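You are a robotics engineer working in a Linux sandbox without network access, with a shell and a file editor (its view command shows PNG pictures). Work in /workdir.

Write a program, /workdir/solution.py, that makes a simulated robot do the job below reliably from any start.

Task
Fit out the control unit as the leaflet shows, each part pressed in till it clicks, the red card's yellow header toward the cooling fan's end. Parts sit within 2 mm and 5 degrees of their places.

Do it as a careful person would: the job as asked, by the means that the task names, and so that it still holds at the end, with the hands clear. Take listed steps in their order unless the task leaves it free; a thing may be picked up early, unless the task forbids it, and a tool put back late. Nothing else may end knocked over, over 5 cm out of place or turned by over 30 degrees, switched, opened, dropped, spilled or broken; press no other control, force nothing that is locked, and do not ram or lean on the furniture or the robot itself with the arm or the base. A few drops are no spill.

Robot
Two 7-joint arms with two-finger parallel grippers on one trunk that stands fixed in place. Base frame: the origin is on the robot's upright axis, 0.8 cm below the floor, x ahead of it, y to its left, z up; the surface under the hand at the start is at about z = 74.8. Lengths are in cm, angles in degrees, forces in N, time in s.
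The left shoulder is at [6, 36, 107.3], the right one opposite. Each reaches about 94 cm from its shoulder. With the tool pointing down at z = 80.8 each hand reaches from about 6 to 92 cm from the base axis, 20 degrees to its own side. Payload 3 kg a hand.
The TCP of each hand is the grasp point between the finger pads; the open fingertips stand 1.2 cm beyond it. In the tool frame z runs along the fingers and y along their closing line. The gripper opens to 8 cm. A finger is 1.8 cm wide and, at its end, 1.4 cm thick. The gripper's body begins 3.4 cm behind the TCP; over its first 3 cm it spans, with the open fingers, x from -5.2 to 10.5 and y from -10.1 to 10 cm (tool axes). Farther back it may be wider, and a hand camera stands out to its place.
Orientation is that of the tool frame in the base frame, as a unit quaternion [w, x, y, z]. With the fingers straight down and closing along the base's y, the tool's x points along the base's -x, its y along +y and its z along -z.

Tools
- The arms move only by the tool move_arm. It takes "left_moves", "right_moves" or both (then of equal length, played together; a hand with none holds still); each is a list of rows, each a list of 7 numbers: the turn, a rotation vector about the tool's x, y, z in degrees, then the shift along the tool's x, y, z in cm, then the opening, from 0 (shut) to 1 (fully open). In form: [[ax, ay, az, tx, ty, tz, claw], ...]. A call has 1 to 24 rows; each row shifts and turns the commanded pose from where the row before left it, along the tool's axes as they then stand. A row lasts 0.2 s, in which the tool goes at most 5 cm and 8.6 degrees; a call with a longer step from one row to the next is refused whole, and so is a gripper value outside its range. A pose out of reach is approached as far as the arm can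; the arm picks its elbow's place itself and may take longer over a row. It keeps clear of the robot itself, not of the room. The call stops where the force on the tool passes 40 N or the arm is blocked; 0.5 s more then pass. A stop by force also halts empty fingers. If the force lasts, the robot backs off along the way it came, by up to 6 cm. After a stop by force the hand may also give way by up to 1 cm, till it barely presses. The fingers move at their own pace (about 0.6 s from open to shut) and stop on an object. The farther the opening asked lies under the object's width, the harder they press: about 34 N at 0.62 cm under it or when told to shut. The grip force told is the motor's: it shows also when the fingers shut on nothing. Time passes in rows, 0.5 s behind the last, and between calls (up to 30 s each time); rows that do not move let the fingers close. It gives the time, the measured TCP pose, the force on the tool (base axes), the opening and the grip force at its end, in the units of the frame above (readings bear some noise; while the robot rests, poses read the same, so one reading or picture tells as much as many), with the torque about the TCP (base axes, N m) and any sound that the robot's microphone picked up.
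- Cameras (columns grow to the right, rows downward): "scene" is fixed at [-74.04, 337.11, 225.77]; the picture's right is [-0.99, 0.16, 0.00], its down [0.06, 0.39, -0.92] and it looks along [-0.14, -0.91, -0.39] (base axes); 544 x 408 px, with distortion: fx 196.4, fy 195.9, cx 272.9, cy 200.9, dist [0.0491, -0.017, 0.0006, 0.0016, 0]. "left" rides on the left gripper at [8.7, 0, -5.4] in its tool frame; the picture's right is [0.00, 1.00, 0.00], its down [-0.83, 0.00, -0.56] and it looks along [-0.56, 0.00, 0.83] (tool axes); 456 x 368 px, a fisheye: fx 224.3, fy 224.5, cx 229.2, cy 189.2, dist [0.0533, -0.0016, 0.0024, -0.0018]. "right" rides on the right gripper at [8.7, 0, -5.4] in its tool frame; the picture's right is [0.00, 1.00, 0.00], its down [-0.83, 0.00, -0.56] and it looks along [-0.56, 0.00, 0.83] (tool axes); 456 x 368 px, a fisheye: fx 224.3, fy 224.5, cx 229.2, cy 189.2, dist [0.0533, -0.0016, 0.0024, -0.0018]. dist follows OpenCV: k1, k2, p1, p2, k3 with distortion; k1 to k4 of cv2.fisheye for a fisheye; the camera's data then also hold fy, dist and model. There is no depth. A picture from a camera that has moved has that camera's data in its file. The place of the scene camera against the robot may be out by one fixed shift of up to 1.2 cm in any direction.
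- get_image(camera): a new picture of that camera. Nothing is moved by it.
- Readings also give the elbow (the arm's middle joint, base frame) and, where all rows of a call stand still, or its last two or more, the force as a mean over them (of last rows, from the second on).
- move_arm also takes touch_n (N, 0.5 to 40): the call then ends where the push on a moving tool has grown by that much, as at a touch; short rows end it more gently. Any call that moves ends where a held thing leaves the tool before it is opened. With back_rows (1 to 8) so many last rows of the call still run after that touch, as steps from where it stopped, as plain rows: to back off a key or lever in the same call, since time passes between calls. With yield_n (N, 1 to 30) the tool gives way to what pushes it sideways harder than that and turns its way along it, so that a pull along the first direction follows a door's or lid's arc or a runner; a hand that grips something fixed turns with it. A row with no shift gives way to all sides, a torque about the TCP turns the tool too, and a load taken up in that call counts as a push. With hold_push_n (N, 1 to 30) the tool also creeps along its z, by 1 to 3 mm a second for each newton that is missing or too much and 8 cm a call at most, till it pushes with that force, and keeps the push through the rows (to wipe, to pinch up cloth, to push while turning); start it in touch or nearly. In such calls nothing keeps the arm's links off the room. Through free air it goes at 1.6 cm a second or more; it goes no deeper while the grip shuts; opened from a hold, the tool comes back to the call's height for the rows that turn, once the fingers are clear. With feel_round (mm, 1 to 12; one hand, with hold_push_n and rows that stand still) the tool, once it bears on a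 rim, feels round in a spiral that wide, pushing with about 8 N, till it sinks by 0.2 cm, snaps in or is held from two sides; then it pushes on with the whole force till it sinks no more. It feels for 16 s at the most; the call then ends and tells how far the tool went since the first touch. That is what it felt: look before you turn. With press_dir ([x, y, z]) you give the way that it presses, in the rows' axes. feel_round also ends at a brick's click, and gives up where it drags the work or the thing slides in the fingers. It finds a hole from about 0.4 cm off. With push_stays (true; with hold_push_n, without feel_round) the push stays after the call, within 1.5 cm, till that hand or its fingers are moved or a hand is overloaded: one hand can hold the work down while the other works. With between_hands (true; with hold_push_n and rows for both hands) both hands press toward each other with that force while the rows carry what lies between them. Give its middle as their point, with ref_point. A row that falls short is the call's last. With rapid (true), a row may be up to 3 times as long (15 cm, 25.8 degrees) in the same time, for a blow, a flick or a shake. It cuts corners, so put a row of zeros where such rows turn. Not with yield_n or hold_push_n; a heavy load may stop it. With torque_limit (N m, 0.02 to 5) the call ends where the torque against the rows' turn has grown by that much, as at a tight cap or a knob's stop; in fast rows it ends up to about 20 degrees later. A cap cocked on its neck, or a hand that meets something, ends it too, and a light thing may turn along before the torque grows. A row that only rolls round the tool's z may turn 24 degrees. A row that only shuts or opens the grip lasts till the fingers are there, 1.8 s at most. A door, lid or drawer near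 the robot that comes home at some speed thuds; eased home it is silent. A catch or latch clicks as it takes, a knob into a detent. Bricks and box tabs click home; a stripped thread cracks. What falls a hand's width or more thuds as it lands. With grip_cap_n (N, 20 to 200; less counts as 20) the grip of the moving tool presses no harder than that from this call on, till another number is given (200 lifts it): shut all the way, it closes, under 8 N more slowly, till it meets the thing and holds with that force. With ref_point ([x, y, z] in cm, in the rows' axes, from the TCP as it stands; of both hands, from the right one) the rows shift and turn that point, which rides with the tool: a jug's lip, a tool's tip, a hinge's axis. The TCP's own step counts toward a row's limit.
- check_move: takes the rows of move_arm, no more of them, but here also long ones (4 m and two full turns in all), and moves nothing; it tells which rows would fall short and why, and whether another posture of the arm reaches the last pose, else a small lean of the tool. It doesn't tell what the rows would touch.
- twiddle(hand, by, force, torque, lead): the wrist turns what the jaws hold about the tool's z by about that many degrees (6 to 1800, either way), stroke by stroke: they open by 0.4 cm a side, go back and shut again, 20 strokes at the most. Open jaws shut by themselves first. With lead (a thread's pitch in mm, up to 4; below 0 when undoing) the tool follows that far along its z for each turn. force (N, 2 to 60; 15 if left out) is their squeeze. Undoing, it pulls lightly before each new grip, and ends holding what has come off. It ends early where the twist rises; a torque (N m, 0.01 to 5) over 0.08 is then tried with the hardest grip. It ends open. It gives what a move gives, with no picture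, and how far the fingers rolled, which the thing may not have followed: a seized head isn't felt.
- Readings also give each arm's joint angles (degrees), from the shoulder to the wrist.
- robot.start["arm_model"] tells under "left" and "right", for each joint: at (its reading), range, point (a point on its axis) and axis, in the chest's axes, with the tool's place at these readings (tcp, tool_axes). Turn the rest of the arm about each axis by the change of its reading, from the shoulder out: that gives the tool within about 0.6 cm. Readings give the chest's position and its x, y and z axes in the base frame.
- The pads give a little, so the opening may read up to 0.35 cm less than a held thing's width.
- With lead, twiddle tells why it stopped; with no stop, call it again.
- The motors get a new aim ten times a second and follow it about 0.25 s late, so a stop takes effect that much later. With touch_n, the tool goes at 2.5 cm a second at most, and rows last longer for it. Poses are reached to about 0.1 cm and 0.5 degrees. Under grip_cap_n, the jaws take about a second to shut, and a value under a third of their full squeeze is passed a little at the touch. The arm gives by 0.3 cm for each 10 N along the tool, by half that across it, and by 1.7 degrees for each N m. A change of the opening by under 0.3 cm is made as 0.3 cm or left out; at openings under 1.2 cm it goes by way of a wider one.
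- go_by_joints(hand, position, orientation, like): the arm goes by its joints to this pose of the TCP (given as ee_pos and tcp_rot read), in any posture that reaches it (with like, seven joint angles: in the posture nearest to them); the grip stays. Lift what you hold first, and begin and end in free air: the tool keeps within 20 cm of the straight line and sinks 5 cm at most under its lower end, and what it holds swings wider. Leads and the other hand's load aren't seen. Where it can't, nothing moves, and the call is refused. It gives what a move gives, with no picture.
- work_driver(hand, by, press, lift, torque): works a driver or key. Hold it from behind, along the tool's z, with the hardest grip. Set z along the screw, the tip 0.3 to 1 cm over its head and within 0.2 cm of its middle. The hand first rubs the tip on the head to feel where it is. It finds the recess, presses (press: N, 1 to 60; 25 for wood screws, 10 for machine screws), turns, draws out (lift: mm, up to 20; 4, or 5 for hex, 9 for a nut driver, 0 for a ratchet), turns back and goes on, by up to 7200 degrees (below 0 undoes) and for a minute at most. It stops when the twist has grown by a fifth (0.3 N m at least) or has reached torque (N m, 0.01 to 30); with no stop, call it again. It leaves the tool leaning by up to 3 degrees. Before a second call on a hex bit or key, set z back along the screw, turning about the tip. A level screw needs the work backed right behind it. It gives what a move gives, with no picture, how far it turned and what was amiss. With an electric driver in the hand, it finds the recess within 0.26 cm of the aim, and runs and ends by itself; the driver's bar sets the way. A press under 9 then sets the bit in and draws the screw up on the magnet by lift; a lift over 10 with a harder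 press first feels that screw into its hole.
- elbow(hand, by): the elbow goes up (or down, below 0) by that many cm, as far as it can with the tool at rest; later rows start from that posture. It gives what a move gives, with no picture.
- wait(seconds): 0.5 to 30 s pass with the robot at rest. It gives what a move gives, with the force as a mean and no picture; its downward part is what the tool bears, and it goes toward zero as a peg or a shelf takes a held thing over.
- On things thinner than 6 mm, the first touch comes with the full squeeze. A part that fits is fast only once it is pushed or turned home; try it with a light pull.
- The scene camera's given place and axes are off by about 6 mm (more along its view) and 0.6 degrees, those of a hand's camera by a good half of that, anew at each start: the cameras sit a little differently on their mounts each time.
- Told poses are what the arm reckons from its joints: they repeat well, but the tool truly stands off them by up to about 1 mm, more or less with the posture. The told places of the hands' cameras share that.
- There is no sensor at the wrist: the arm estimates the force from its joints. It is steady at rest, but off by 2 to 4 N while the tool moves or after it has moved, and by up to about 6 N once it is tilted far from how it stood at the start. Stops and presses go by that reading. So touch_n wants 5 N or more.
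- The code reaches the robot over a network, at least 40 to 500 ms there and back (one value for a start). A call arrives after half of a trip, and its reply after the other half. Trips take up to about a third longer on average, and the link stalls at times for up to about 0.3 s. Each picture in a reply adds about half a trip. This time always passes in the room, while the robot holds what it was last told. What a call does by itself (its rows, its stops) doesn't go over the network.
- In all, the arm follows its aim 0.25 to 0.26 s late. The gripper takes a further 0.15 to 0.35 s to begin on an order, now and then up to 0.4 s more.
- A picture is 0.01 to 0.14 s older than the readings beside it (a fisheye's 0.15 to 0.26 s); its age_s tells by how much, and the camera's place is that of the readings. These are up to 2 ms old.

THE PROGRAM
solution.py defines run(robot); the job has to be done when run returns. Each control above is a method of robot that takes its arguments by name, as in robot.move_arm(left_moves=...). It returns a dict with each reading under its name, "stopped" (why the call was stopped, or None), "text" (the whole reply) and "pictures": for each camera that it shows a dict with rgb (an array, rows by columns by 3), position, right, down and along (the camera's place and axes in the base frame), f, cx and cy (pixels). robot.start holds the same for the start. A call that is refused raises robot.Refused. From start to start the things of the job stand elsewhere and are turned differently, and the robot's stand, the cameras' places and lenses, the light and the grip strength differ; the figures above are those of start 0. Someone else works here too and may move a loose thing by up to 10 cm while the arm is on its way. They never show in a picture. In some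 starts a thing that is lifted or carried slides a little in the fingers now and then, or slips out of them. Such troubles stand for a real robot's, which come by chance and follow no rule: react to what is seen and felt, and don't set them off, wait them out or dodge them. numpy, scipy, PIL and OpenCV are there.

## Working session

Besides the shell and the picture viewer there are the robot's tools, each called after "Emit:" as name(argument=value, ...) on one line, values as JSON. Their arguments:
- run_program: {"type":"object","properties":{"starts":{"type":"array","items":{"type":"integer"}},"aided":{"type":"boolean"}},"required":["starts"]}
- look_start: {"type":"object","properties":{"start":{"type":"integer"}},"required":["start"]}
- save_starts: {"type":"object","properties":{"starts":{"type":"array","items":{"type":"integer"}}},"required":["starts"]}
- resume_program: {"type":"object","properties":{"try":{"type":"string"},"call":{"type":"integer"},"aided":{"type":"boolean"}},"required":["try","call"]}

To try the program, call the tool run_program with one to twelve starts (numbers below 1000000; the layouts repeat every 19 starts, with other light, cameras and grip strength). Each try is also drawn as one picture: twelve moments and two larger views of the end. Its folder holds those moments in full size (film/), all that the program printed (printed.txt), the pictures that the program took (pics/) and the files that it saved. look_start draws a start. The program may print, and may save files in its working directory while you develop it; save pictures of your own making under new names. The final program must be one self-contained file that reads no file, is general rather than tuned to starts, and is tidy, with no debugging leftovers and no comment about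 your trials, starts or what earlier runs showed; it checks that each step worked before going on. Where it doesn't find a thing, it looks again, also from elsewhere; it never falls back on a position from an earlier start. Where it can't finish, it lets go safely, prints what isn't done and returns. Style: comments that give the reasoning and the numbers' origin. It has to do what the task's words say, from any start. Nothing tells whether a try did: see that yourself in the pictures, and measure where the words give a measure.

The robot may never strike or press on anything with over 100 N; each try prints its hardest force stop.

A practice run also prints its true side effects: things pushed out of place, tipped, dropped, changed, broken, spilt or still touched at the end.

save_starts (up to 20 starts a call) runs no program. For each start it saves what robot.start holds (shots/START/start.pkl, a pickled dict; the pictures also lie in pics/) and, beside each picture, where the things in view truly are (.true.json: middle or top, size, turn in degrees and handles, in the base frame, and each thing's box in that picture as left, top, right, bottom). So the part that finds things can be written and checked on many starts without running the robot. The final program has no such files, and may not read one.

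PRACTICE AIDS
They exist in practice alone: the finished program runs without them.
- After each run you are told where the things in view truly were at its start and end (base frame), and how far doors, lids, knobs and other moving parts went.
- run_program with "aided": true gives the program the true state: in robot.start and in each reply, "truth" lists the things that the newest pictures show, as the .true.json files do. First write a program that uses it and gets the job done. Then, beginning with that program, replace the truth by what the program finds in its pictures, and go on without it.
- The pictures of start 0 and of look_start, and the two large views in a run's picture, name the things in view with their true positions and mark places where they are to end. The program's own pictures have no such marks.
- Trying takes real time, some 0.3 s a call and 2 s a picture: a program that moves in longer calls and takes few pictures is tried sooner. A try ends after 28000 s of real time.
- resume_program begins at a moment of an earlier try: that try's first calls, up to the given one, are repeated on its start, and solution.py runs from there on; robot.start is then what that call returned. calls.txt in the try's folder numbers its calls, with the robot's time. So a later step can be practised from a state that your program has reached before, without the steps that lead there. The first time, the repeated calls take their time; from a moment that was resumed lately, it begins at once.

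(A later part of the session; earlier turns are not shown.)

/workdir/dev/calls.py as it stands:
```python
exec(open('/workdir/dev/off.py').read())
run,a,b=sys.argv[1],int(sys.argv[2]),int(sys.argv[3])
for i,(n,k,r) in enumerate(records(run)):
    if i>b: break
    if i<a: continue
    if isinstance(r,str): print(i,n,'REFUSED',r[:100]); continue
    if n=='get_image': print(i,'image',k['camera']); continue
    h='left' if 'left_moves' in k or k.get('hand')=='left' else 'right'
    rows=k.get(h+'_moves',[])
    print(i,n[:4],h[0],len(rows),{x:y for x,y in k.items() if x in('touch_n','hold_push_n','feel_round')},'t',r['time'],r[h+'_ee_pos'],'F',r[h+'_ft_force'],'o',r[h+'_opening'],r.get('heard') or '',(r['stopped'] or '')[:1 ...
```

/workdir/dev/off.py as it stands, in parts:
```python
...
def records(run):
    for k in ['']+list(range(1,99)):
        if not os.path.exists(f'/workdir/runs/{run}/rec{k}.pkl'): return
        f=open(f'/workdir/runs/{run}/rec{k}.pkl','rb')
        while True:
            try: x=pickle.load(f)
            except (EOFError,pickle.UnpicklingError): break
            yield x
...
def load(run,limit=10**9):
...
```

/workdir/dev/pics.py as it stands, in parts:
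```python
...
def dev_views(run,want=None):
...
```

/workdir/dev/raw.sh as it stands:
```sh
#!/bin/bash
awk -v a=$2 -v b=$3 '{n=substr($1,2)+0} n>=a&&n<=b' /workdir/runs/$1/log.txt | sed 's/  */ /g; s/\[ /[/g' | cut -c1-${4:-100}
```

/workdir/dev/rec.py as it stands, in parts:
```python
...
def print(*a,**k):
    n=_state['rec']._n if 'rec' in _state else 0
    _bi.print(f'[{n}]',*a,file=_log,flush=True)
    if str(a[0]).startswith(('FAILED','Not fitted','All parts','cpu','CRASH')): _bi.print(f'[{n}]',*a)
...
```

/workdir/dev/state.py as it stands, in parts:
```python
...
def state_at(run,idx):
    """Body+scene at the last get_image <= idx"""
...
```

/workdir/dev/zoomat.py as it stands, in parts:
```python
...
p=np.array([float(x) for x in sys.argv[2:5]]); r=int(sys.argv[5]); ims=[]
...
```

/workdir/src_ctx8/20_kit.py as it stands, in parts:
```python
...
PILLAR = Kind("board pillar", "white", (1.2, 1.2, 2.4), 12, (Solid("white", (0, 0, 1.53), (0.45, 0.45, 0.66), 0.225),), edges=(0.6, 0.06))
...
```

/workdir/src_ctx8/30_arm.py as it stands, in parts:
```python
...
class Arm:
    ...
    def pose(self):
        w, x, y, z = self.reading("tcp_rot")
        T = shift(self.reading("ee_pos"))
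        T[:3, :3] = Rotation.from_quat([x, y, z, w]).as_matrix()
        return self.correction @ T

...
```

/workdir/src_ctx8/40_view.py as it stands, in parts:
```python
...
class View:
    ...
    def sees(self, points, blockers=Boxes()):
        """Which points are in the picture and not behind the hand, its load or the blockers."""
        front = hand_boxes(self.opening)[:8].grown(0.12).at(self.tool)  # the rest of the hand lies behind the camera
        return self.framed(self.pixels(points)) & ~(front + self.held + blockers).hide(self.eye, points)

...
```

```bash
cd /workdir && dev/raw.sh 027_start168 730 870 | cut -c1-170; cat src/60_scene* src/70_travel*
```

```text
[737] route left left True 0.0 1784.2
[738] DROP board pillar [52.7 -20.9 83.7]
[738] Looking for it: the board pillar slipped out of the fingers.
[751] swing right False True [-42. 52. 71. 104. -34. 72. -110.] [7. 24. 10. 105. 11. 65. -139.] [0.1
[760] examine board pillar [1.23 -1.19] 0.5 0.9
[763] examine board pillar [1.23 -1.19] 0.64 0.88
[768] pick right 0.74 [0. -0.1 0.02 0.61 0. -0. ] 0.0
[774] load right 0.5 0.5 [0.01 -0.01 -0.02] [-0. -1. 0.]
[774] route right left True 0.0 1878.8
[782] route left left True 0.0 1901.8
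[785] load left 0.76 0.76 [0.01 0.06 0.04] [0.1 -0.6 0. ]
[785] board 0.92 [0.04 0.03 0.05 0. 0. -0. ]
[788] touch 1.66 0 [0.02 0.05 -1.66 -0.13 0.26 -0.09]
[791] load left 0.94 0.94 [0.01 0.02 -0. ] [0. -0.3 0. ]
[791] board 0.91 [-0. -0.03 0.06 0. 0. 0. ]
[794] touch 1.66 0 [-0.01 0.07 -1.66 0.14 -0.16 -0.2 ]
[795] Looking again: the board pillar did not click in.
[795] route left left False 1.4 1925.9
[798] load left 0.55 0.55 [0.02 0. -0.03] [0. 0.4 0. ]
[803] swing left False True [53. -24. -60. 132. -22. 78. 5.] [-6. -11. -6. 132. -4. 74. -10.] [0.2 0
[826] spot 1.43 267 0.9645302941735766
[829] examine board pillar [1.07 -0.87] 0.81 0.85
[832] examine board pillar [1.07 -0.92] 0.77 0.88
[835] pick right 0.94 [0. 0.04 -0.01 0.5 0. -0. ] 0.0
[841] load right 0.55 0.55 [-0.01 -0.01 -0.03] [-0. -0.3 0. ]
[841] route right left True 0.2 2016.4
[849] swing right False True [-96. -3. 71. 125. 4. 57. -28.] [-12. -2. -12. 125. -0. 56. -24.] [0.1 
[852] route left left True 0.0 2049.3
[855] load left 0.63 0.63 [-0.05 0.05 -0.08] [0.1 0.3 0. ]
[855] board 0.89 [0.03 0.06 0.07 0. 0. -0.03]
[860] load left 0.89 0.89 [0.01 0.02 -0. ] [0.1 0.1 0. ]
[860] board 0.91 [-0.02 0. 0.03 0. 0. -0.02]
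[863] Looking again: the board pillar did not click in.
[863] route left left False 1.4 2071.1
[866] load left 0.77 0.77 [-0. 0.01 0. ] [0. -0.5 0. ]
# ------------------------------------------------------ what stands where

WAYPOINTS = np.array(list(itertools.product(range(30, 85, 3), range(-54, 55, 3))), float)
# How far a falling part scatters: little if it lands on a face, much if it lands on an edge, as from a hand-over.
BOUNCE, TUMBLE = 5, 9


class Scene:
    """What is known of the bench and all that is on it."""

    def __init__(self):
        self.board, self.scale = shift(0, 0, BENCH_GUESS + BOARD_HEIGHT), 1.0
        self.outline = None      # of the bench's top
        self.top = None          # the grid's cells within it
        self.clutter = Boxes()   # the leaflet and the other big things
        self.loss = None         # for each cell, a guess at how many of 100 parts that end there are not got back
        self.things = []
        self.fitted = []
        self.calibrated = False

    @property
    def height(self):
        return self.board[2, 3] - BOARD_HEIGHT * self.scale

    def inset(self, points):
        """How far the points lie inside the bench's outline."""
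        return np.array([cv2.pointPolygonTest(self.outline, (float(p[0]), float(p[1])), True) for p in points])

    def fitted_boxes(self):
        """The fitted parts in the board's frame."""
        return sum((boxes_of(s.kind.solids, self.scale).at(seated_pose(s, self.scale)) for s in self.fitted), Boxes())

    def unit_boxes(self):
        """The control unit as it stands now."""
        return (boxes_of([CHASSIS, *SOCKETS, *CAPACITORS, *STUDS], self.scale) + self.fitted_boxes()).at(self.board)

    def coloured(self, family):
        """All known things that may show in this colour."""
        placed = ([((*CHASSIS_RIM, *SOCKETS, *CAPACITORS, *STUDS), self.board)]
                  + [(s.kind.solids, self.board @ seated_pose(s, self.scale)) for s in self.fitted]
                  + [(t.kind.solids, t.pose) for t in self.things if t.kind])
        boxes = [boxes_of([s for s in solids if s.family == family], self.scale).at(pose) for solids, pose in placed]
        card_rest = [t.boxes.at(t.pose) for t in self.things if not t.kind and family == "white" and t.boxes.halves[0, 1] > 2]
        return sum(boxes + card_rest, self.clutter)

    def loose_boxes(self, but=None, parts_only=False):
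        return sum((t.boxes.at(t.pose) for t in self.things if t is not but and (t.kind or not parts_only)), Boxes())

    def obstacles(self, but=None):
        return self.unit_boxes() + self.clutter + self.loose_boxes(but)

    def hazard(self, points, scatter):
        """The loss to expect if a part falls at these points."""
        return gaussian_filter(self.loss, scatter / CELL)[cells_of(points)]

    def safest_ways(self, places):
        """For each place the hazard of carrying a part from there to the first one, and the next place on that way."""
        lengths = np.linalg.norm(places[:, None] - places, axis=2)
        a, b = np.nonzero(lengths < 14)
        legs = np.zeros_like(lengths)
        legs[a, b] = lengths[a, b] * self.hazard(np.linspace(places[a], places[b], 8), BOUNCE).mean(0) + 0.1
        return dijkstra(legs, indices=0, return_predecessors=True)

    def map_bench(self, views):
        """Find the bench's outline, the big things that stand on it, and where a fallen part is hard to get back."""
        bench, looks = map_of(views, "bench", self.height)
        pieces = patches(bench > 0, 5)  # what stands on it may cut it in two
        self.outline = cv2.convexHull(np.float32(np.vstack([piece for piece in pieces if len(piece) > len(pieces[0]) / 20])))
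        corners = np.int32((self.outline - GRID[0, 0]) / CELL)[..., ::-1].copy()
        self.top = cv2.fillConvexPoly(np.zeros(bench.shape, np.uint8), corners, 1)
        off_board = (abs(place(inverse(self.board), grid_at(0))[..., :2]) > np.array(CHASSIS.size[:2]) * self.scale / 2 + 1).any(-1)
        self.clutter, points = Boxes(), grid_at(self.height + 2)
        # Together with its rest, the card would be wide enough to pass for clutter. A red spool has a misfit of 1.7 or more.
        cards = sum((t.boxes.grown(2).at(t.pose) for t in self.things_in(views) if t.misfits.get(CARD, np.inf) < 1.5), Boxes())
        hidden = (self.top > 0) & off_board & ~cards.contain(points) & (looks > 0) & (bench == 0)
        for i, cells in enumerate(patches(hidden, 7.5)):
            pose, size = rectangle_round(cells, self.height)
            if i == 0 and size[0] > 30:
                self.clutter += leaflet_box(cells, hidden, self.height)
            else:
                self.clutter += Boxes([pose], [(size[0] / 2, size[1] / 2, TALL)])
        cluttered = self.clutter.grown(2).contain(points)
        self.loss = np.select([(self.top == 0) | (GRID[..., 0] > 90), cluttered, ~off_board], [100.0, 25, 15], 1)

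    def things_in(self, views):
        """The loose things that these pictures show whole, and from not too flat an angle."""
        def whole(blob):
            view, centre = blob.view, blob.shadow.mean(0)
            return (view.looks_down_on(centre) and self.inset([centre])[0] > -1.5
                    and view.sees(blob.shadow + 4 * blob.pixel * unit(blob.shadow - centre)).all())

        return make_things([blob for view in views for blob in find_blobs(view, self) if whole(blob)], self.height, self.scale)

    def note(self, views):
        """Bring the list of loose things up to date with these pictures."""
        blockers = self.unit_boxes() + self.clutter

        def absent(thing):
            centre = thing.pose[None, :3, 3]
            return any(v.sample(v.likeness("bench"), v.pixels(centre))[0] > 0.7 for v in views
                       if v.looks_down_on(centre[0]) and v.sees(centre, blockers)[0])

        seen = sorted(self.things_in(views), key=lambda thing: thing.misfits.get(thing.kind, np.inf))
        # Two things cannot be in one place: the newer and better fitting one stands for both.
        earlier, self.things, chassis = self.things, [], blockers[:1].grown(-0.8)
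        for thing in sorted(seen + earlier, key=lambda thing: not thing.kind):
            on_bench = self.inset([thing.pose[:3, 3]])[0] > (-0.7 if thing.kind else 1)
            if on_bench and not absent(thing) and thing.boxes.at(thing.pose).gap(self.loose_boxes() + chassis) > -0.25:
                self.things.append(thing)


# ------------------------------------------------------- moving about the bench

# The fitted unit is 6.3 cm high at the most. Anything may have been moved since it was last seen, so hands
# and loads travel higher than that. They go lower only straight down, right after a look, feeling for a touch.
CEILING = 7.5
REACH = 74  # from a shoulder in the ground plan, for a hand that points down just over the ceiling
ROOM = 2.0  # the arm lags behind its aim and cuts corners, so it needs this much round it on its way


class Body:
    """Both arms, moved about the scene without touching it or each other."""

    def __init__(self, robot, scene):
        self.link, self.scene = Link(robot), scene
        self.arms = Arm(self.link, "left"), Arm(self.link, "right")

    def other(self, arm):
        return self.arms[arm is self.arms[0]]

    def clearance(self, boxes, poses, obstacles):
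        """The room that these boxes have at each of the poses; just over the ceiling it is ROOM."""
        boxes = boxes.at(poses)
        return np.minimum(boxes.gap(obstacles), boxes.lowest() - self.scene.height - CEILING + ROOM)

    def hover(self, boxes, poses):
        """The poses raised straight up till the boxes are over the ceiling."""
        poses = np.array(poses)
        poses[..., 2, 3] += np.maximum(self.scene.height + CEILING + 0.3 - boxes.at(poses).lowest(), 0)
        return poses

    def stand_off(self, boxes, tool):
        """From where the hand goes down to this pose: over the ceiling, and in its pads' plane, so that they pass a part that lies aslant."""
        up = Z - tool[2, 1] * tool[:3, 1]
        return shift(up / up[2] * (self.hover(boxes, raised(tool, 3)) - tool)[2, 3]) @ tool

    def rise(self, arm):
        goal = self.hover(arm.boxes(), arm.aim)
        for _ in range(3):  # the first move after a press falls short by as much as the arm gave under it
            if goal[2, 3] < arm.aim[2, 3] + 0.8 or arm.move(goal, step=2.5):
                return
        raise Trouble(f"the {arm.side} hand was stopped on its way up")

    def tracks(self, arm, goal):
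        """Ground plans for the way to a goal: with a load over the open bench, then straight, then by the arm's mid range."""
        start, end = arm.aim[:2, 3], goal[:2, 3]
        if arm.load:
            places = np.vstack([end, start, WAYPOINTS[np.linalg.norm(WAYPOINTS - arm.shoulder[:2], axis=1) < REACH]])
            following, path = self.scene.safest_ways(places)[1], [1]
            while path[-1]:
                path.append(max(following[path[-1]], 0))
            yield places[path]
        yield np.array([start, end])
        yield np.array([start, arm.shoulder[:2] + 0.7 * REACH * unit((start + end) / 2 - arm.shoulder[:2]), end])

    def way(self, arm, track, goal, joints):
        """Poses along a track that turn as the joints would turn the tool, and whether the arm reaches them all.

        Turning the short way round could run the wrist into its stop.
        """
        def postures(count):
            return np.linspace(arm.joints, joints, count)

        rough = arm.kinematics.forward(postures(13))[0]
        angle = 12 * max(distance(a, b)[1] for a, b in zip(rough, rough[1:]))
        run = np.r_[0, np.cumsum(np.linalg.norm(np.diff(track, axis=0), axis=1))]
        count = 2 + int(max(angle / 8, np.hypot(run[-1], goal[2, 3] - arm.aim[2, 3]) / 4.6))
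        poses = arm.kinematics.forward(postures(count))[0]
        poses[:, :2, 3] = np.transpose([np.interp(np.linspace(0, run[-1], count), run, line) for line in track.T])
        poses[:, 2, 3] = np.linspace(arm.aim[2, 3], goal[2, 3], count)
        poses[0], poses[-1] = arm.aim, goal
        return poses, arm.kinematics.follow(poses, postures(count))[1].all()

    def travel(self, arm, goal, meeting=False, opening=None):
        """Go to a pose in free air, as low as is safe. Unless they are to meet, the other hand makes room."""
        (joints,), (strain,) = arm.kinematics.solve(goal[None], room=1)
        if np.isinf(strain):
            raise Trouble(f"the {arm.side} hand cannot reach there")
        self.rise(arm)
        for track in self.tracks(arm, goal):
            poses, reached = self.way(arm, track, goal, joints)
            if reached:
                break
        other = self.other(arm)
        if not meeting and min(arm.sign * (track[1:, 1] - other.aim[1, 3])) < 38:
            self.park(other)
        if opening and not arm.load:
            arm.claw = min(opening / 8, 1.0)
        obstacles = self.scene.obstacles() + other.boxes().grown(1.0).at(other.aim)
        boxes = arm.boxes()
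        room = min(ROOM, self.clearance(boxes, np.array([arm.aim, goal]), obstacles).min()) - 0.3
        for level in self.scene.height + np.array([0, 12, 15, 19, 25, 32]):
            poses[:, 2, 3] = np.maximum(poses[:, 2, 3], level)
            if self.clearance(boxes, poses, obstacles).min() >= room:
                break
        else:
            raise Trouble(f"the {arm.side} hand finds no free way")
        if not arm.trace([*poses, goal]) and self.link.reply["stopped"]:
            raise Trouble(f"the {arm.side} hand was stopped on its way")
        # The arm picks its elbow's place itself; now and then that has to be put right, in which it may sink by 5 cm.
        cramped = arm.kinematics.strain(arm.joints) > strain + (4 if arm.load else 1.5)
        if cramped or (distance(arm.pose, goal) > (0.4, 2)).any():
            print("   swing", arm.side, bool(arm.load), reached, np.round(arm.joints), np.round(joints), np.round(distance(arm.pose, goal), 1))  # DEV
            arm.move(raised(arm.aim, 5))
            arm.swing(raised(goal, 5), joints)
            arm.move(goal)
        if (distance(arm.pose, goal) > (0.6, 3)).any():
            arm.kinematics.missed.append(goal)
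            raise Trouble(f"the {arm.side} hand fell short")

    def park(self, arm):
        goal = shift(np.multiply(PARKED, (1, arm.sign, 1))) @ TOOL_DOWN
        if distance(arm.aim, goal)[0] > 1:
            self.travel(arm, goal, meeting=True)

    def effort(self, arm, poses, boxes=padded_hand(8)):
        """What it takes to go to each pose: infinite where there is no room or it is out of reach."""
        cost = np.full(len(poses), np.inf)
        free = self.clearance(boxes, poses, self.scene.obstacles()) >= ROOM
        if free.any():
            joints, strain = arm.kinematics.solve(poses[free])
            cost[free] = strain + abs(joints - arm.joints).max(1) / 60
        return cost
```

```bash
cd /workdir && cat dev/state.py; python3 dev/calls.py 027_start168 736 762 | cut -c1-150
```

```text
exec(open('/workdir/dev/pics.py').read().split("if __name__")[0])
def state_at(run,idx):
    """Body+scene at the last get_image <= idx"""
    rs=records(run); start=next(rs)[2]; last=None; reply=start
    for i,(n,k,r) in enumerate(rs,1):
        if i>idx: break
        if isinstance(r,str): continue
        if n=='get_image': last=i
        else: reply=r
    v=list(dev_views(run,[last]))[0]
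    body=Body(FakeRobot(start),v.scene); body.link.reply=reply
    for a in body.arms:
        a.aim=a.pose; a.claw=a.opening/8
        if a.side==v.arm.side: a.load=v.arm.load; a.mount=v.arm.mount; a.palette=v.arm.palette; arm=a
    return body,arm,v
736 move r 4 {} t 1779.3 [53.91, 15.14, 93.96] F [-1.6, 0.1, 0.2] o 2.32  
737 move r 19 {} t 1784.2 [54.01, -57.97, 104.0] F [0.7, -0.2, -0.7] o 2.32  
738 move l 17 {} t 1789.6 [52.66, -20.94, 83.61] F [-2.0, -0.8, -1.6] o 2.58  
739 move l 24 {} t 1795.6 [53.68, 54.71, 103.18] F [-1.3, -1.7, -1.1] o 2.58  
740 move l 2 {} t 1796.9 [53.75, 57.95, 104.05] F [-1.8, 0.0, -2.3] o 2.58  
741 move r 14 {} t 1801.2 [52.81, -30.98, 88.6] F [0.9, -1.3, -1.6] o 7.98  
742 wait r 0 {} t 1802.8 [52.81, -31.0, 88.61] F [1.0, -1.2, -1.6] o 7.98  
743 image right
744 move r 14 {} t 1807.3 [42.61, -20.94, 88.62] F [0.7, 0.2, -0.4] o 7.98  
745 wait r 0 {} t 1808.8 [42.63, -20.95, 88.61] F [0.8, 0.3, -0.6] o 7.98  
746 image right
747 move r 14 {} t 1813.4 [52.78, -10.8, 88.57] F [0.5, -0.5, -1.1] o 7.98  
748 wait r 0 {} t 1815.1 [52.77, -10.82, 88.57] F [0.5, -0.4, -1.1] o 7.98  
749 image right
750 move r 24 {} t 1821.7 [59.38, -14.57, 92.33] F [-0.7, 0.1, -1.2] o 7.98  
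751 move r 9 {} t 1824.4 [61.68, -15.94, 93.56] F [0.6, 0.6, -1.0] o 7.98  
752 move r 2 {} t 1825.7 [61.59, -15.85, 98.53] F [0.6, 0.8, -1.0] o 7.98  
753 go_b r 0 {} t 1828.5 [61.59, -15.88, 98.69] F [-0.6, -0.6, -0.2] o 7.98  
754 move r 2 {} t 1829.8 [61.56, -15.9, 93.58] F [1.0, -0.4, 1.8] o 7.98  
755 wait r 0 {} t 1831.4 [61.57, -15.9, 93.58] F [1.2, -0.2, 0.5] o 7.98  
756 image right
757 move r 21 {} t 1838.0 [53.95, -57.95, 103.94] F [1.0, 0.8, -1.0] o 7.98  
758 move l 17 {} t 1842.8 [45.2, 18.39, 86.35] F [-1.0, 0.0, -0.4] o 7.94  
759 wait r 0 {} t 1844.4 [53.95, -57.97, 103.95] F [-0.5, -0.6, -1.0] o 7.98  
760 image left
761 move l 14 {} t 1849.1 [39.84, 11.33, 86.42] F [-0.6, 0.5, -2.8] o 7.94  
762 wait r 0 {} t 1850.6 [53.96, -57.95, 103.95] F [-0.1, -0.2, -1.1] o 7.98  
```

```bash
cd /workdir && cat > dev/t80.py <<'E'
import sys
exec(open('/workdir/dev/state.py').read())
for idx in map(int,sys.argv[2:]):
    body,arm,v=state_at(sys.argv[1],idx)
    print(idx,[(t.kind.name if t.kind else None,np.round(t.pose[:3,3],1).tolist(),round(t.misfits.get(t.kind,9),2)) for t in body.scene.things if t.kind in (None,PILLAR) or t.kind.name=='board pillar'])
E
python3 dev/t80.py 027_start168 756 760; python3 dev/pics.py 027_start168 2 1.5 743 746 749 756
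```

```text
756 [('board pillar', [60.1, -32.2, 74.0], 9), ('board pillar', [39.1, 17.7, 74.0], 9), ('board pillar', [43.8, -79.0, 74.0], 9), (None, [38.3, -36.9, 73.5], 9)]
760 [('board pillar', [60.0, -32.2, 74.0], 9), ('board pillar', [38.0, -33.5, 74.0], 9), ('board pillar', [39.1, 17.7, 74.0], 9), ('board pillar', [43.8, -79.0, 74.0], 9), (None, [36.5, -39.7, 73.5], 9)]
```

View /workdir/view/a.png

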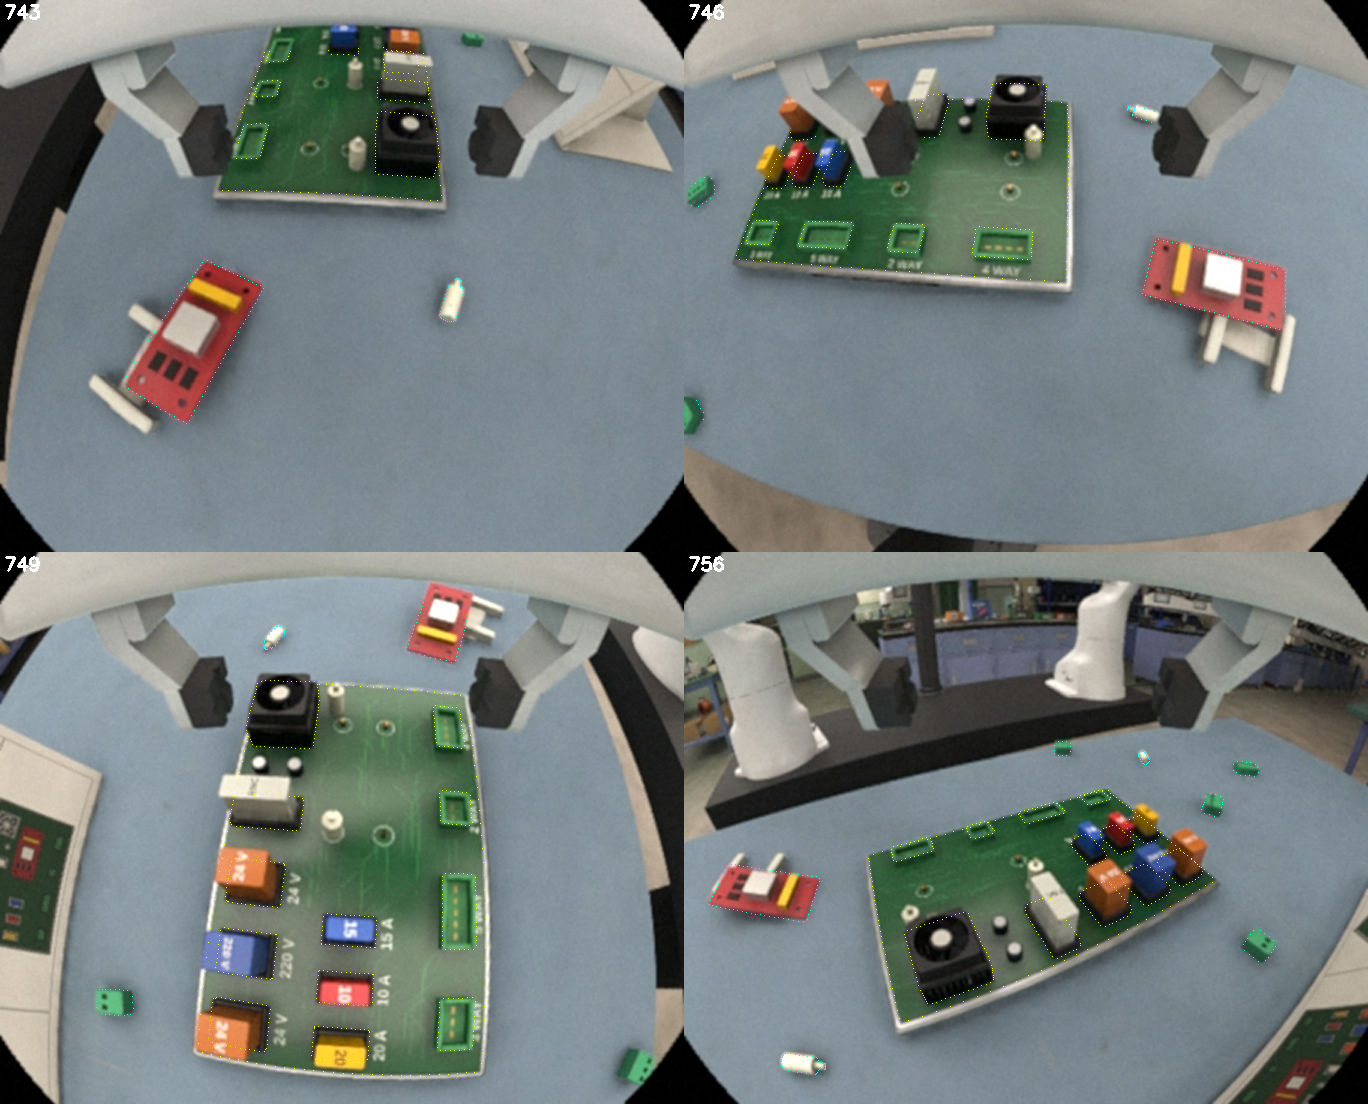

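```bash
cd /workdir && dev/raw.sh 027_start173 600 720 | cut -c1-120; echo ...; dev/raw.sh 027_start173 1130 1205 | cut -c1-120; python3 dev/t80.py 027_start173 620 681 1134 1185; python3 dev/calls.py 027_start173 1134 1186 | grep image | tr '\n' ' '
```

```text
[602] route left left True 0.0 1407.3
[603] DROP board pillar [48.7 8.2 83.9]
[603] Looking for it: the board pillar slipped out of the fingers.
[621] examine board pillar [1.06 -1. ] 0.58 0.67
[624] examine board pillar [1.08 -1.03] 0.74 0.68
[628] pick left 0.94 [0. -0.14 0.04 -0.23 0. 0. ] 2.0
[634] load left 0.75 0.75 [0.05 0.01 -0.08] [-0. 0.1 0. ]
[634] route left left False 0.8 1483.7
[637] load left 0.61 0.61 [0.04 -0. -0.02] [-0. 0. 0.]
[644] examine board pillar [1.1 -0.98] 0.65 0.8
[647] examine board pillar [1.09 -0.97] 0.71 0.76
[650] pick left 0.83 [0. -0.05 0.07 0.21 0. -0. ] 0.0
[656] load left 0.35 0.35 [-0.02 0.01 -0.07] [0. -1.3 -0. ]
[656] route left right True 0.2 1528.5
[664] route right right True 0.0 1553.2
[665] HEARD thud
[665] STOP stopped in row 8 (right hand): the held thing left the tool; the commanded pose is now th
[666] Looking for it: the board pillar slipped out of the fingers.
[681] locate board pillar [60.8 -17.3 74.1] 1.0
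[694] swing right False True [69. 36. -43. 120. 15. 24. 50.] [23. 26. 2. 118. -36. 29. 85.] [0.1 0.3
[699] located [60.44 -17.19 74.52] [0.99 -0. -0.16] 0.2
[699] locate board pillar [62. -12.9 74.1] 1.0
[714] located [61.65 -12.29 74.97] [1. 0. -0.03] 0.3
[714] Looking again: no board pillar is in sight.
...
[1134] locate board pillar [53.5 -17.8 74.1] 0.2
[1150] located [56.33 -15.76 74.54] [1. 0.01 0.02] 0.95
[1153] examine logic card [1.05 -0.63] 0.73 0.86
[1156] examine logic card [1.07 -0.41] 0.84 0.9
[1160] pick left 0.93 [-0.04 0.01 -0. -0.02 -0.52 -0.31] 0.0
[1166] load left 0.97 0.97 [-0.02 -0. -0.04] [0.2 -0.2 -0.1]
[1166] route left left False 1.6 2619.6
[1169] load left 0.97 0.97 [0. 0. -0.] [0.2 0. -0. ]
[1185] locate board pillar [53.3 5.7 75.7] 0.27
[1202] located [53.13 5.87 75.14] [1. -0.01 0.03] 0.5
[1202] Looking again: no hand can get at the board pillar.
620 [('board pillar', [36.1, 7.3, 74.5], 9), ('board pillar', [59.7, 31.8, 74.5], 9), ('board pillar', [30.2, -26.7, 74.5], 9), (None, [62.5, -14.8, 73.9], 9)]
681 [('board pillar', [28.8, -7.4, 74.5], 9), ('board pillar', [30.2, -26.7, 74.5], 9), ('board pillar', [44.9, -15.3, 74.5], 9), (None, [62.5, -14.8, 73.9], 9)]
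1134 [(None, [61.8, -15.3, 73.9], 9)]
1185 [(None, [61.1, -15.1, 73.9], 9)]
1134 image left 1138 image right 1141 image right 1144 image right 1147 image right 1150 image right 1153 image right 1156 image right 1160 image left 1166 image left 1169 image left 1176 image left 1179 image left 1182 image left 1185 image left 
```

```bash
cd /workdir && python3 dev/calls.py 027_start173 603 700 | grep image | tr '\n' ' '; python3 dev/pics.py 027_start173 3 1.1 608 617 678 681 1141 1150
```

```text
606 image left 609 image left 612 image left 617 image right 621 image left 624 image left 628 image left 634 image left 637 image left 644 image left 647 image left 650 image left 656 image left 669 image right 672 image right 676 image left 681 image right 684 image right 687 image right 690 image right 693 image right 699 image right 
```

View /workdir/view/a.png

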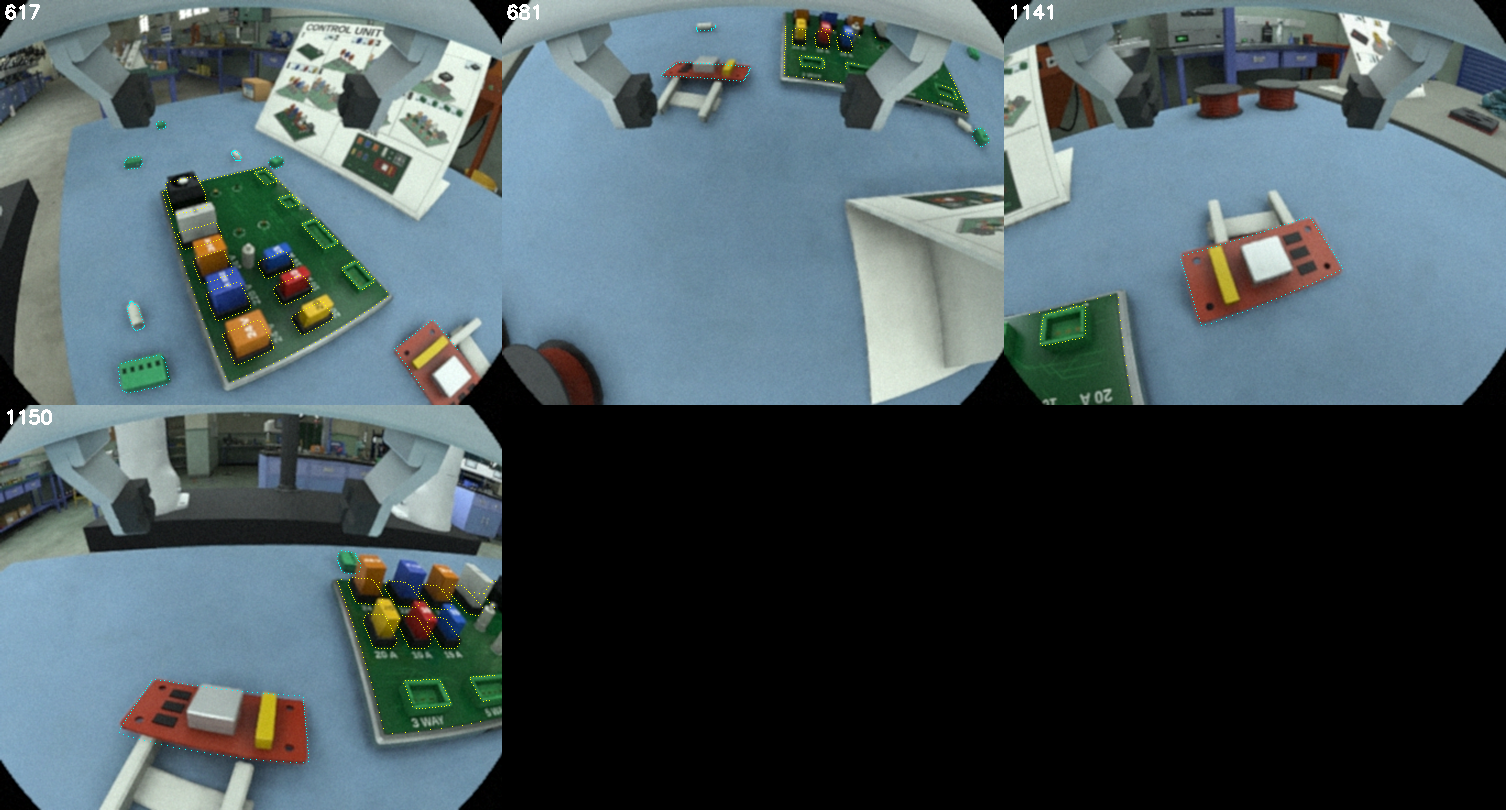

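```bash
cd /workdir && ls runs/027_start173 | head -20; python3 dev/t80.py 027_start173 606 647 669 699 750 780 810 845 900 949 1044; dev/raw.sh 027_start173 714 1045 | grep -v -E 'swing|board 0|press|touch |HEARD snap' | cut -c1-100 | head -70
```

```text
calls.txt
film
film.png
log.txt
pics
printed.txt
rec.pkl
rec1.pkl
rec2.pkl
rec3.pkl
solution.py
606 [('board pillar', [36.1, 7.3, 74.5], 9), ('board pillar', [59.7, 31.8, 74.5], 9), ('board pillar', [30.2, -26.7, 74.5], 9), (None, [62.5, -14.8, 73.9], 9)]
647 [('board pillar', [59.9, 31.8, 74.5], 9), ('board pillar', [28.8, -7.4, 74.5], 9), ('board pillar', [30.2, -26.7, 74.5], 9), ('board pillar', [44.9, -15.3, 74.5], 9), (None, [62.5, -14.8, 73.9], 9)]
669 [('board pillar', [28.8, -7.4, 74.5], 9), ('board pillar', [30.2, -26.7, 74.5], 9), ('board pillar', [44.9, -15.3, 74.5], 9), (None, [62.5, -14.8, 73.9], 9)]
699 [('board pillar', [28.8, -7.4, 74.5], 9), ('board pillar', [30.2, -26.7, 74.5], 9), ('board pillar', [44.9, -15.3, 74.5], 9), (None, [58.4, -15.1, 73.9], 9)]
750 [('board pillar', [44.8, -15.4, 74.5], 9), ('board pillar', [62.9, 22.5, 74.5], 9), ('board pillar', [28.8, -7.4, 74.5], 9), (None, [62.0, -15.4, 73.9], 9)]
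780 [('board pillar', [62.9, 22.5, 74.5], 9), ('board pillar', [28.8, -7.4, 74.5], 9), (None, [62.0, -15.4, 73.9], 9)]
810 [('board pillar', [63.0, 22.5, 74.5], 9), ('board pillar', [28.8, -7.4, 74.5], 9), (None, [62.0, -15.4, 73.9], 9)]
845 [('board pillar', [44.2, -14.9, 74.5], 9), ('board pillar', [29.1, -8.7, 74.5], 9), ('board pillar', [29.6, -17.3, 74.5], 9), (None, [61.8, -15.3, 73.9], 9), (None, [86.5, 73.4, 73.9], 9)]
900 [('board pillar', [28.7, -8.7, 74.5], 9), ('board pillar', [29.0, -17.1, 74.5], 9), (None, [61.8, -15.3, 73.9], 9), (None, [86.5, 73.4, 73.9], 9)]
949 [('board pillar', [28.7, -9.0, 74.5], 9), ('board pillar', [29.2, -16.9, 74.5], 9), (None, [61.8, -15.3, 73.9], 9)]
1044 [(None, [62.1, -15.4, 73.9], 9)]
[714] located [61.65 -12.29 74.97] [1. 0. -0.03] 0.3
[714] Looking again: no board pillar is in sight.
[736] spot 1.41 84 0.9600838317966722
[739] examine board pillar [1.08 -1.04] 0.55 0.67
[742] examine board pillar [1.08 -1.04] 0.95 0.64
[745] pick right 0.91 [0. 0.07 0.12 -1.16 0. 0. ] 0.0
[751] load right 0.55 0.55 [0. -0. -0.05] [0. -1.4 -0. ]
[751] route right left True 0.6 1721.2
[759] route left left True 0.0 1748.6
[762] load left 0.65 0.65 [0.08 0.02 0.02] [0. 0.5 -0. ]
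[768] The board pillar is in.
[772] examine board pillar [1.23 -1.15] 0.61 0.98
[775] examine board pillar [1.16 -1.1 ] 0.73 0.88
[779] pick left 0.92 [0. -0.1 0.06 -0.27 0. 0. ] 20.3
[782] Looking again: the hand touched something on its way down to the board pillar.
[806] spot 1.4 84 0.9600838317966722
[811] examine board pillar [1.22 -1.18] 0.51 0.98
[814] examine board pillar [1.22 -1.18] 0.79 0.83
[817] pick left 0.85 [0. -0.02 -0.02 1.19 0. -0. ] 19.0
[823] load left 0.8 0.8 [-0.11 0.01 -0.13] [-0. 1.4 0. ]
[823] route left left False 1.1 1890.7
[826] load left 0.6 0.6 [-0.02 -0. -0.01] [-0. 0.9 -0. ]
[835] examine board pillar [1.06 -0.99] 0.59 0.94
[838] examine board pillar [1.06 -0.98] 0.97 0.65
[842] pick left 0.89 [0. 0.05 0.03 2.67 0. -0. ] 0.0
[848] load left 0.25 0.25 [-0.01 -0. -0.03] [0. -0.5 0. ]
[848] route left right True 0.0 1952.2
[859] route right right True 0.0 1983.5
[862] load right 0.84 0.84 [-0.01 -0.01 0.02] [-0. -0.9 -0. ]
[868] The board pillar is in.
[872] examine board pillar [-0.03 0.02] 1.88 0.15
[885] examine board pillar [-0.03 0.02] 1.1 0.22
[891] examine board pillar [0. -0.] 1.1 0.23
[897] examine board pillar [-1.11 1.07] 1.88 0.24
[922] spot 1.42 84 0.9600838317966722
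[925] examine board pillar [0.04 -0.04] 1.1 0.2
[931] examine board pillar [-0.02 0.03] 1.88 0.21
[949] locate board pillar [48.7 7.4 76.5] 0.24
[969] located [48.51 7.42 76.59] [0. -0. 1.] 0.88
[972] pick left 0.84 [0.02 -0.02 -0. 0. -0. 0.11] 4.4
[978] load left 0.89 0.89 [-0.01 0.02 -0.01] [-0. -0.5 0. ]
[978] route left left False 1.5 2236.6
[981] load left 0.93 0.93 [-0.01 0.01 -0. ] [-0. -0.6 -0. ]
[989] examine board pillar [nan nan] 0.71 0.67
[992] examine board pillar [nan] 1.3 0.89
[996] pick left 0.93 [0.04 -0.04 0. 0. 0. -0.2 ] 0.0
[1002] load left 0.92 0.92 [-0.04 0.02 0.03] [0. -1.9 0. ]
[1002] route left left True 0.0 2292.6
[1005] load left 0.85 0.85 [0.01 0. 0. ] [0. -0.2 0. ]
[1011] The board pillar is in.
[1032] spot 1.44 84 0.9600838317966722
[1044] locate board pillar [59.7 -11.8 74.9] 0.41
```

Emit:
save_starts(starts=[173])

```text
shots/173: start.pkl, pics/000_scene.true.json, pics/000_right.true.json, pics/000_left.true.json
```

```bash
cd /workdir && python3 dev/calls.py 027_start173 0 30 | grep image | tr '\n' ' ';python3 dev/calls.py 027_start173 1202 1245 | grep image | tr '\n' ' '; python3 dev/t80.py 027_start173 70 1240 1365
```

```text
4 image left 6 image right 9 image left 11 image right 14 image left 16 image right 19 image left 21 image right 25 image left 28 image left 1202 image left 1206 image left 1208 image right 1211 image left 1213 image right 1216 image left 1218 image right 1221 image left 1223 image right 1227 image left 1231 image right 1235 image left 1238 image left 1242 image right 70 [('board pillar', [34.8, 22.9, 74.5], 9), ('board pillar', [59.8, 31.7, 74.5], 9), ('board pillar', [36.1, 7.3, 74.5], 9), ('board pillar', [28.6, 1.1, 74.5], 9), (None, [61.8, -15.3, 73.9], 9)]
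1240 [('board pillar', [53.2, 5.8, 75.1], 9), (None, [61.7, -15.3, 73.9], 9)]
1365 [('board pillar', [29.1, -18.8, 74.5], 9), ('board pillar', [53.3, 6.2, 75.1], 9), (None, [61.7, -15.3, 73.9], 9)]
```

```bash
cd /workdir && python3 - <<'E'
import json,glob
seen={}
for f in glob.glob('shots/173/pics/*.true.json'):
    d=json.load(open(f))
    d=d if isinstance(d,list) else d.get('things',d)
    for t in d: seen[json.dumps({k:v for k,v in t.items() if k not in('box',)})]=1
for s in seen: print(s[:200])
E
python3 dev/pics.py 027_start173 3 1.1 9 11 16 1211 1213 1218
```

```text
{"name": "control chassis", "centre": [51.4, 10.9, 75.9], "size": [28.8, 18.2, 3.9], "yaw": 85.0, "tilt": 0, "foot_top_z": [73.9, 77.9]}
{"name": "plug-in relay", "centre": [62.0, 39.1, 74.9], "size": [2.0, 2.7, 3.5], "yaw": -40.0, "tilt": 90, "foot_top_z": [73.9, 75.9]}
{"name": "plug-in relay", "centre": [45.1, 46.3, 74.9], "size": [2.0, 2.7, 3.5], "yaw": 150.0, "tilt": 90, "foot_top_z": [73.9, 75.9]}
{"name": "plug-in relay", "centre": [49.7, 37.9, 74.9], "size": [2.0, 2.7, 3.5], "yaw": -78.0, "tilt": 90, "foot_top_z": [73.9, 75.9]}
{"name": "cartridge fuse", "centre": [68.0, 21.8, 74.5], "size": [1.2, 2.5, 2.5], "yaw": -86.0, "tilt": 90, "foot_top_z": [73.9, 75.1]}
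{"name": "cartridge fuse", "centre": [61.4, 55.9, 74.5], "size": [1.2, 2.5, 2.5], "yaw": 65.0, "tilt": 90, "foot_top_z": [73.9, 75.1]}
{"name": "cartridge fuse", "centre": [53.7, 32.0, 74.5], "size": [1.2, 2.5, 2.5], "yaw": 119.0, "tilt": 90, "foot_top_z": [73.9, 75.1]}
{"name": "three-way terminal block", "centre": [50.8, 58.3, 74.6], "size": [2.4, 1.4, 2.3], "yaw": 76.0, "tilt": 90, "foot_top_z": [73.9, 75.4]}
{"name": "five-way terminal block", "centre": [35.4, 1.5, 74.6], "size": [3.9, 1.4, 2.3], "yaw": 173.0, "tilt": 90, "foot_top_z": [73.9, 75.4]}
{"name": "two-way terminal block", "centre": [64.7, 25.5, 74.6], "size": [1.7, 1.4, 2.3], "yaw": 104.0, "tilt": 90, "foot_top_z": [73.9, 75.4]}
{"name": "four-way terminal block", "centre": [41.0, 39.6, 74.6], "size": [3.1, 1.4, 2.3], "yaw": -18.0, "tilt": 90, "foot_top_z": [73.9, 75.4]}
{"name": "encoder module", "centre": [52.8, -27.3, 74.6], "size": [1.4, 4.0, 3.8], "yaw": 157.0, "tilt": 90, "foot_top_z": [73.9, 75.4]}
{"name": "cooling fan", "centre": [37.2, -12.7, 74.7], "size": [3.8, 3.8, 1.5], "yaw": -120.0, "tilt": 0, "foot_top_z": [73.9, 75.5]}
{"name": "board pillar", "centre": [59.8, 31.3, 74.5], "size": [1.2, 1.2, 3.0], "yaw": -97.0, "tilt": 90, "foot_top_z": [73.9, 75.1]}
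{"name": "board pillar", "centre": [34.5, 22.8, 74.5], "size": [1.2, 1.2, 3.0], "yaw": -155.0, "tilt": 90, "foot_top_z": [73.9, 75.1]}
{"name": "board pillar", "centre": [36.1, 7.7, 74.5], "size": [1.2, 1.2, 3.0], "yaw": 91.0, "tilt": 90, "foot_top_z": [73.9, 75.1]}
```

View /workdir/view/a.png

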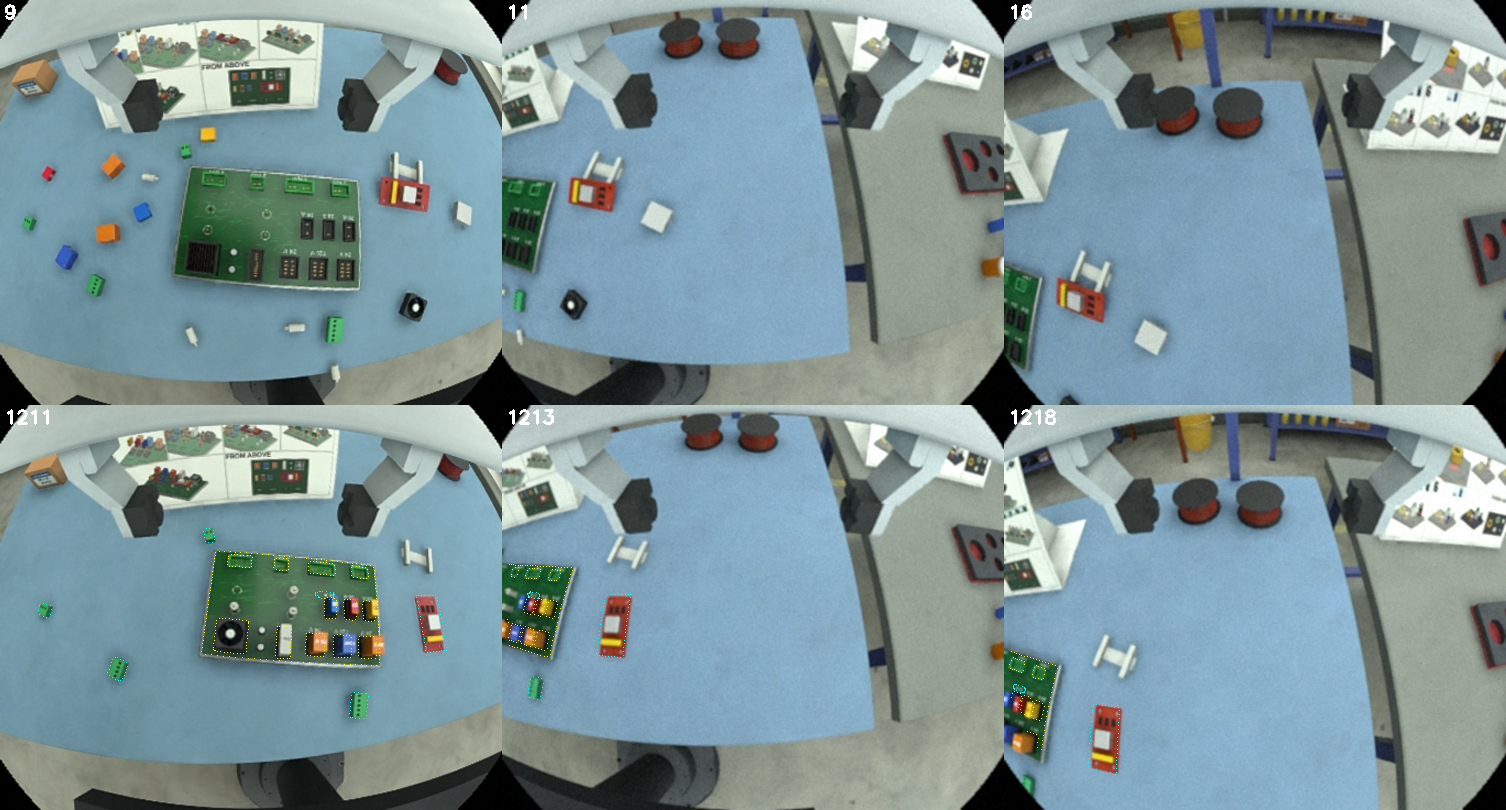

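```bash
cd /workdir && cat dev/zoomat.py | head -30; cat > dev/t81.py <<'E'
import sys
exec(open('/workdir/dev/state.py').read())
run=sys.argv[1]; p=np.array(list(map(float,sys.argv[2:5])))
idx=[i for i,(n,k,r) in enumerate(records(run)) if n=='get_image' and i<int(sys.argv[5])]
out=[]
for i,v in zip(idx,dev_views(run,idx)):
    if v.sees(p[None])[0] and np.linalg.norm(v.eye-p)<55: out.append((i,int(np.linalg.norm(v.eye-p)),any(np.linalg.norm(t.pose[:3,3]-p)<2 for t in v.scene.things)))
print(out)
E
python3 dev/t81.py 027_start173 28.6 1.1 74.5 760
```

```text
exec(open('/workdir/dev/pics.py').read().split("if __name__")[0])
# zoomat.py run x y z r idx...
p=np.array([float(x) for x in sys.argv[2:5]]); r=int(sys.argv[5]); ims=[]
for v in dev_views(sys.argv[1],[int(x) for x in sys.argv[6:]]):
    im=np.ascontiguousarray(crop(v,v.rgb,p,r,240/2/r)[::-1,::-1]); cv2.putText(im,str(v.index),(4,18),0,.6,(255,255,255),2); ims.append(im)
sheet(ims,min(len(ims),5),flip=False)
[(6, 43, False), (9, 42, False), (25, 35, False), (28, 32, False), (37, 39, False), (40, 41, False), (46, 43, False), (49, 32, False), (52, 32, False), (64, 33, False), (91, 22, True), (129, 39, True), (132, 35, True), (137, 22, True), (141, 28, True), (144, 18, True), (148, 19, True), (152, 16, True), (158, 16, False), (169, 25, False), (178, 51, False), (202, 22, False), (217, 51, False), (238, 39, False), (241, 39, False), (250, 25, False), (272, 30, False), (278, 29, False), (291, 27, False), (322, 31, False), (325, 24, False), (349, 40, False), (353, 52, False), (384, 46, False), (418, 28, False), (467, 53, False), (473, 46, False), (479, 46, False), (495, 32, False), (501, 39, False), (519, 31, False), (522, 32, False), (525, 30, False), (531, 31, False), (545, 37, False), (580, 27, False), (583, 37, False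), (588, 32, False), (594, 32, False), (606, 27, False), (609, 42, False), (612, 41, False), (621, 26, False), (624, 20, False), (628, 15, False), (634, 15, False), (684, 50, False), (687, 41, False), (690, 41, False), (693, 46, False), (708, 50, False), (711, 41, False), (714, 46, False), (721, 40, False), (724, 42, False), (742, 32, False), (745, 33, False), (751, 33, False)]
```

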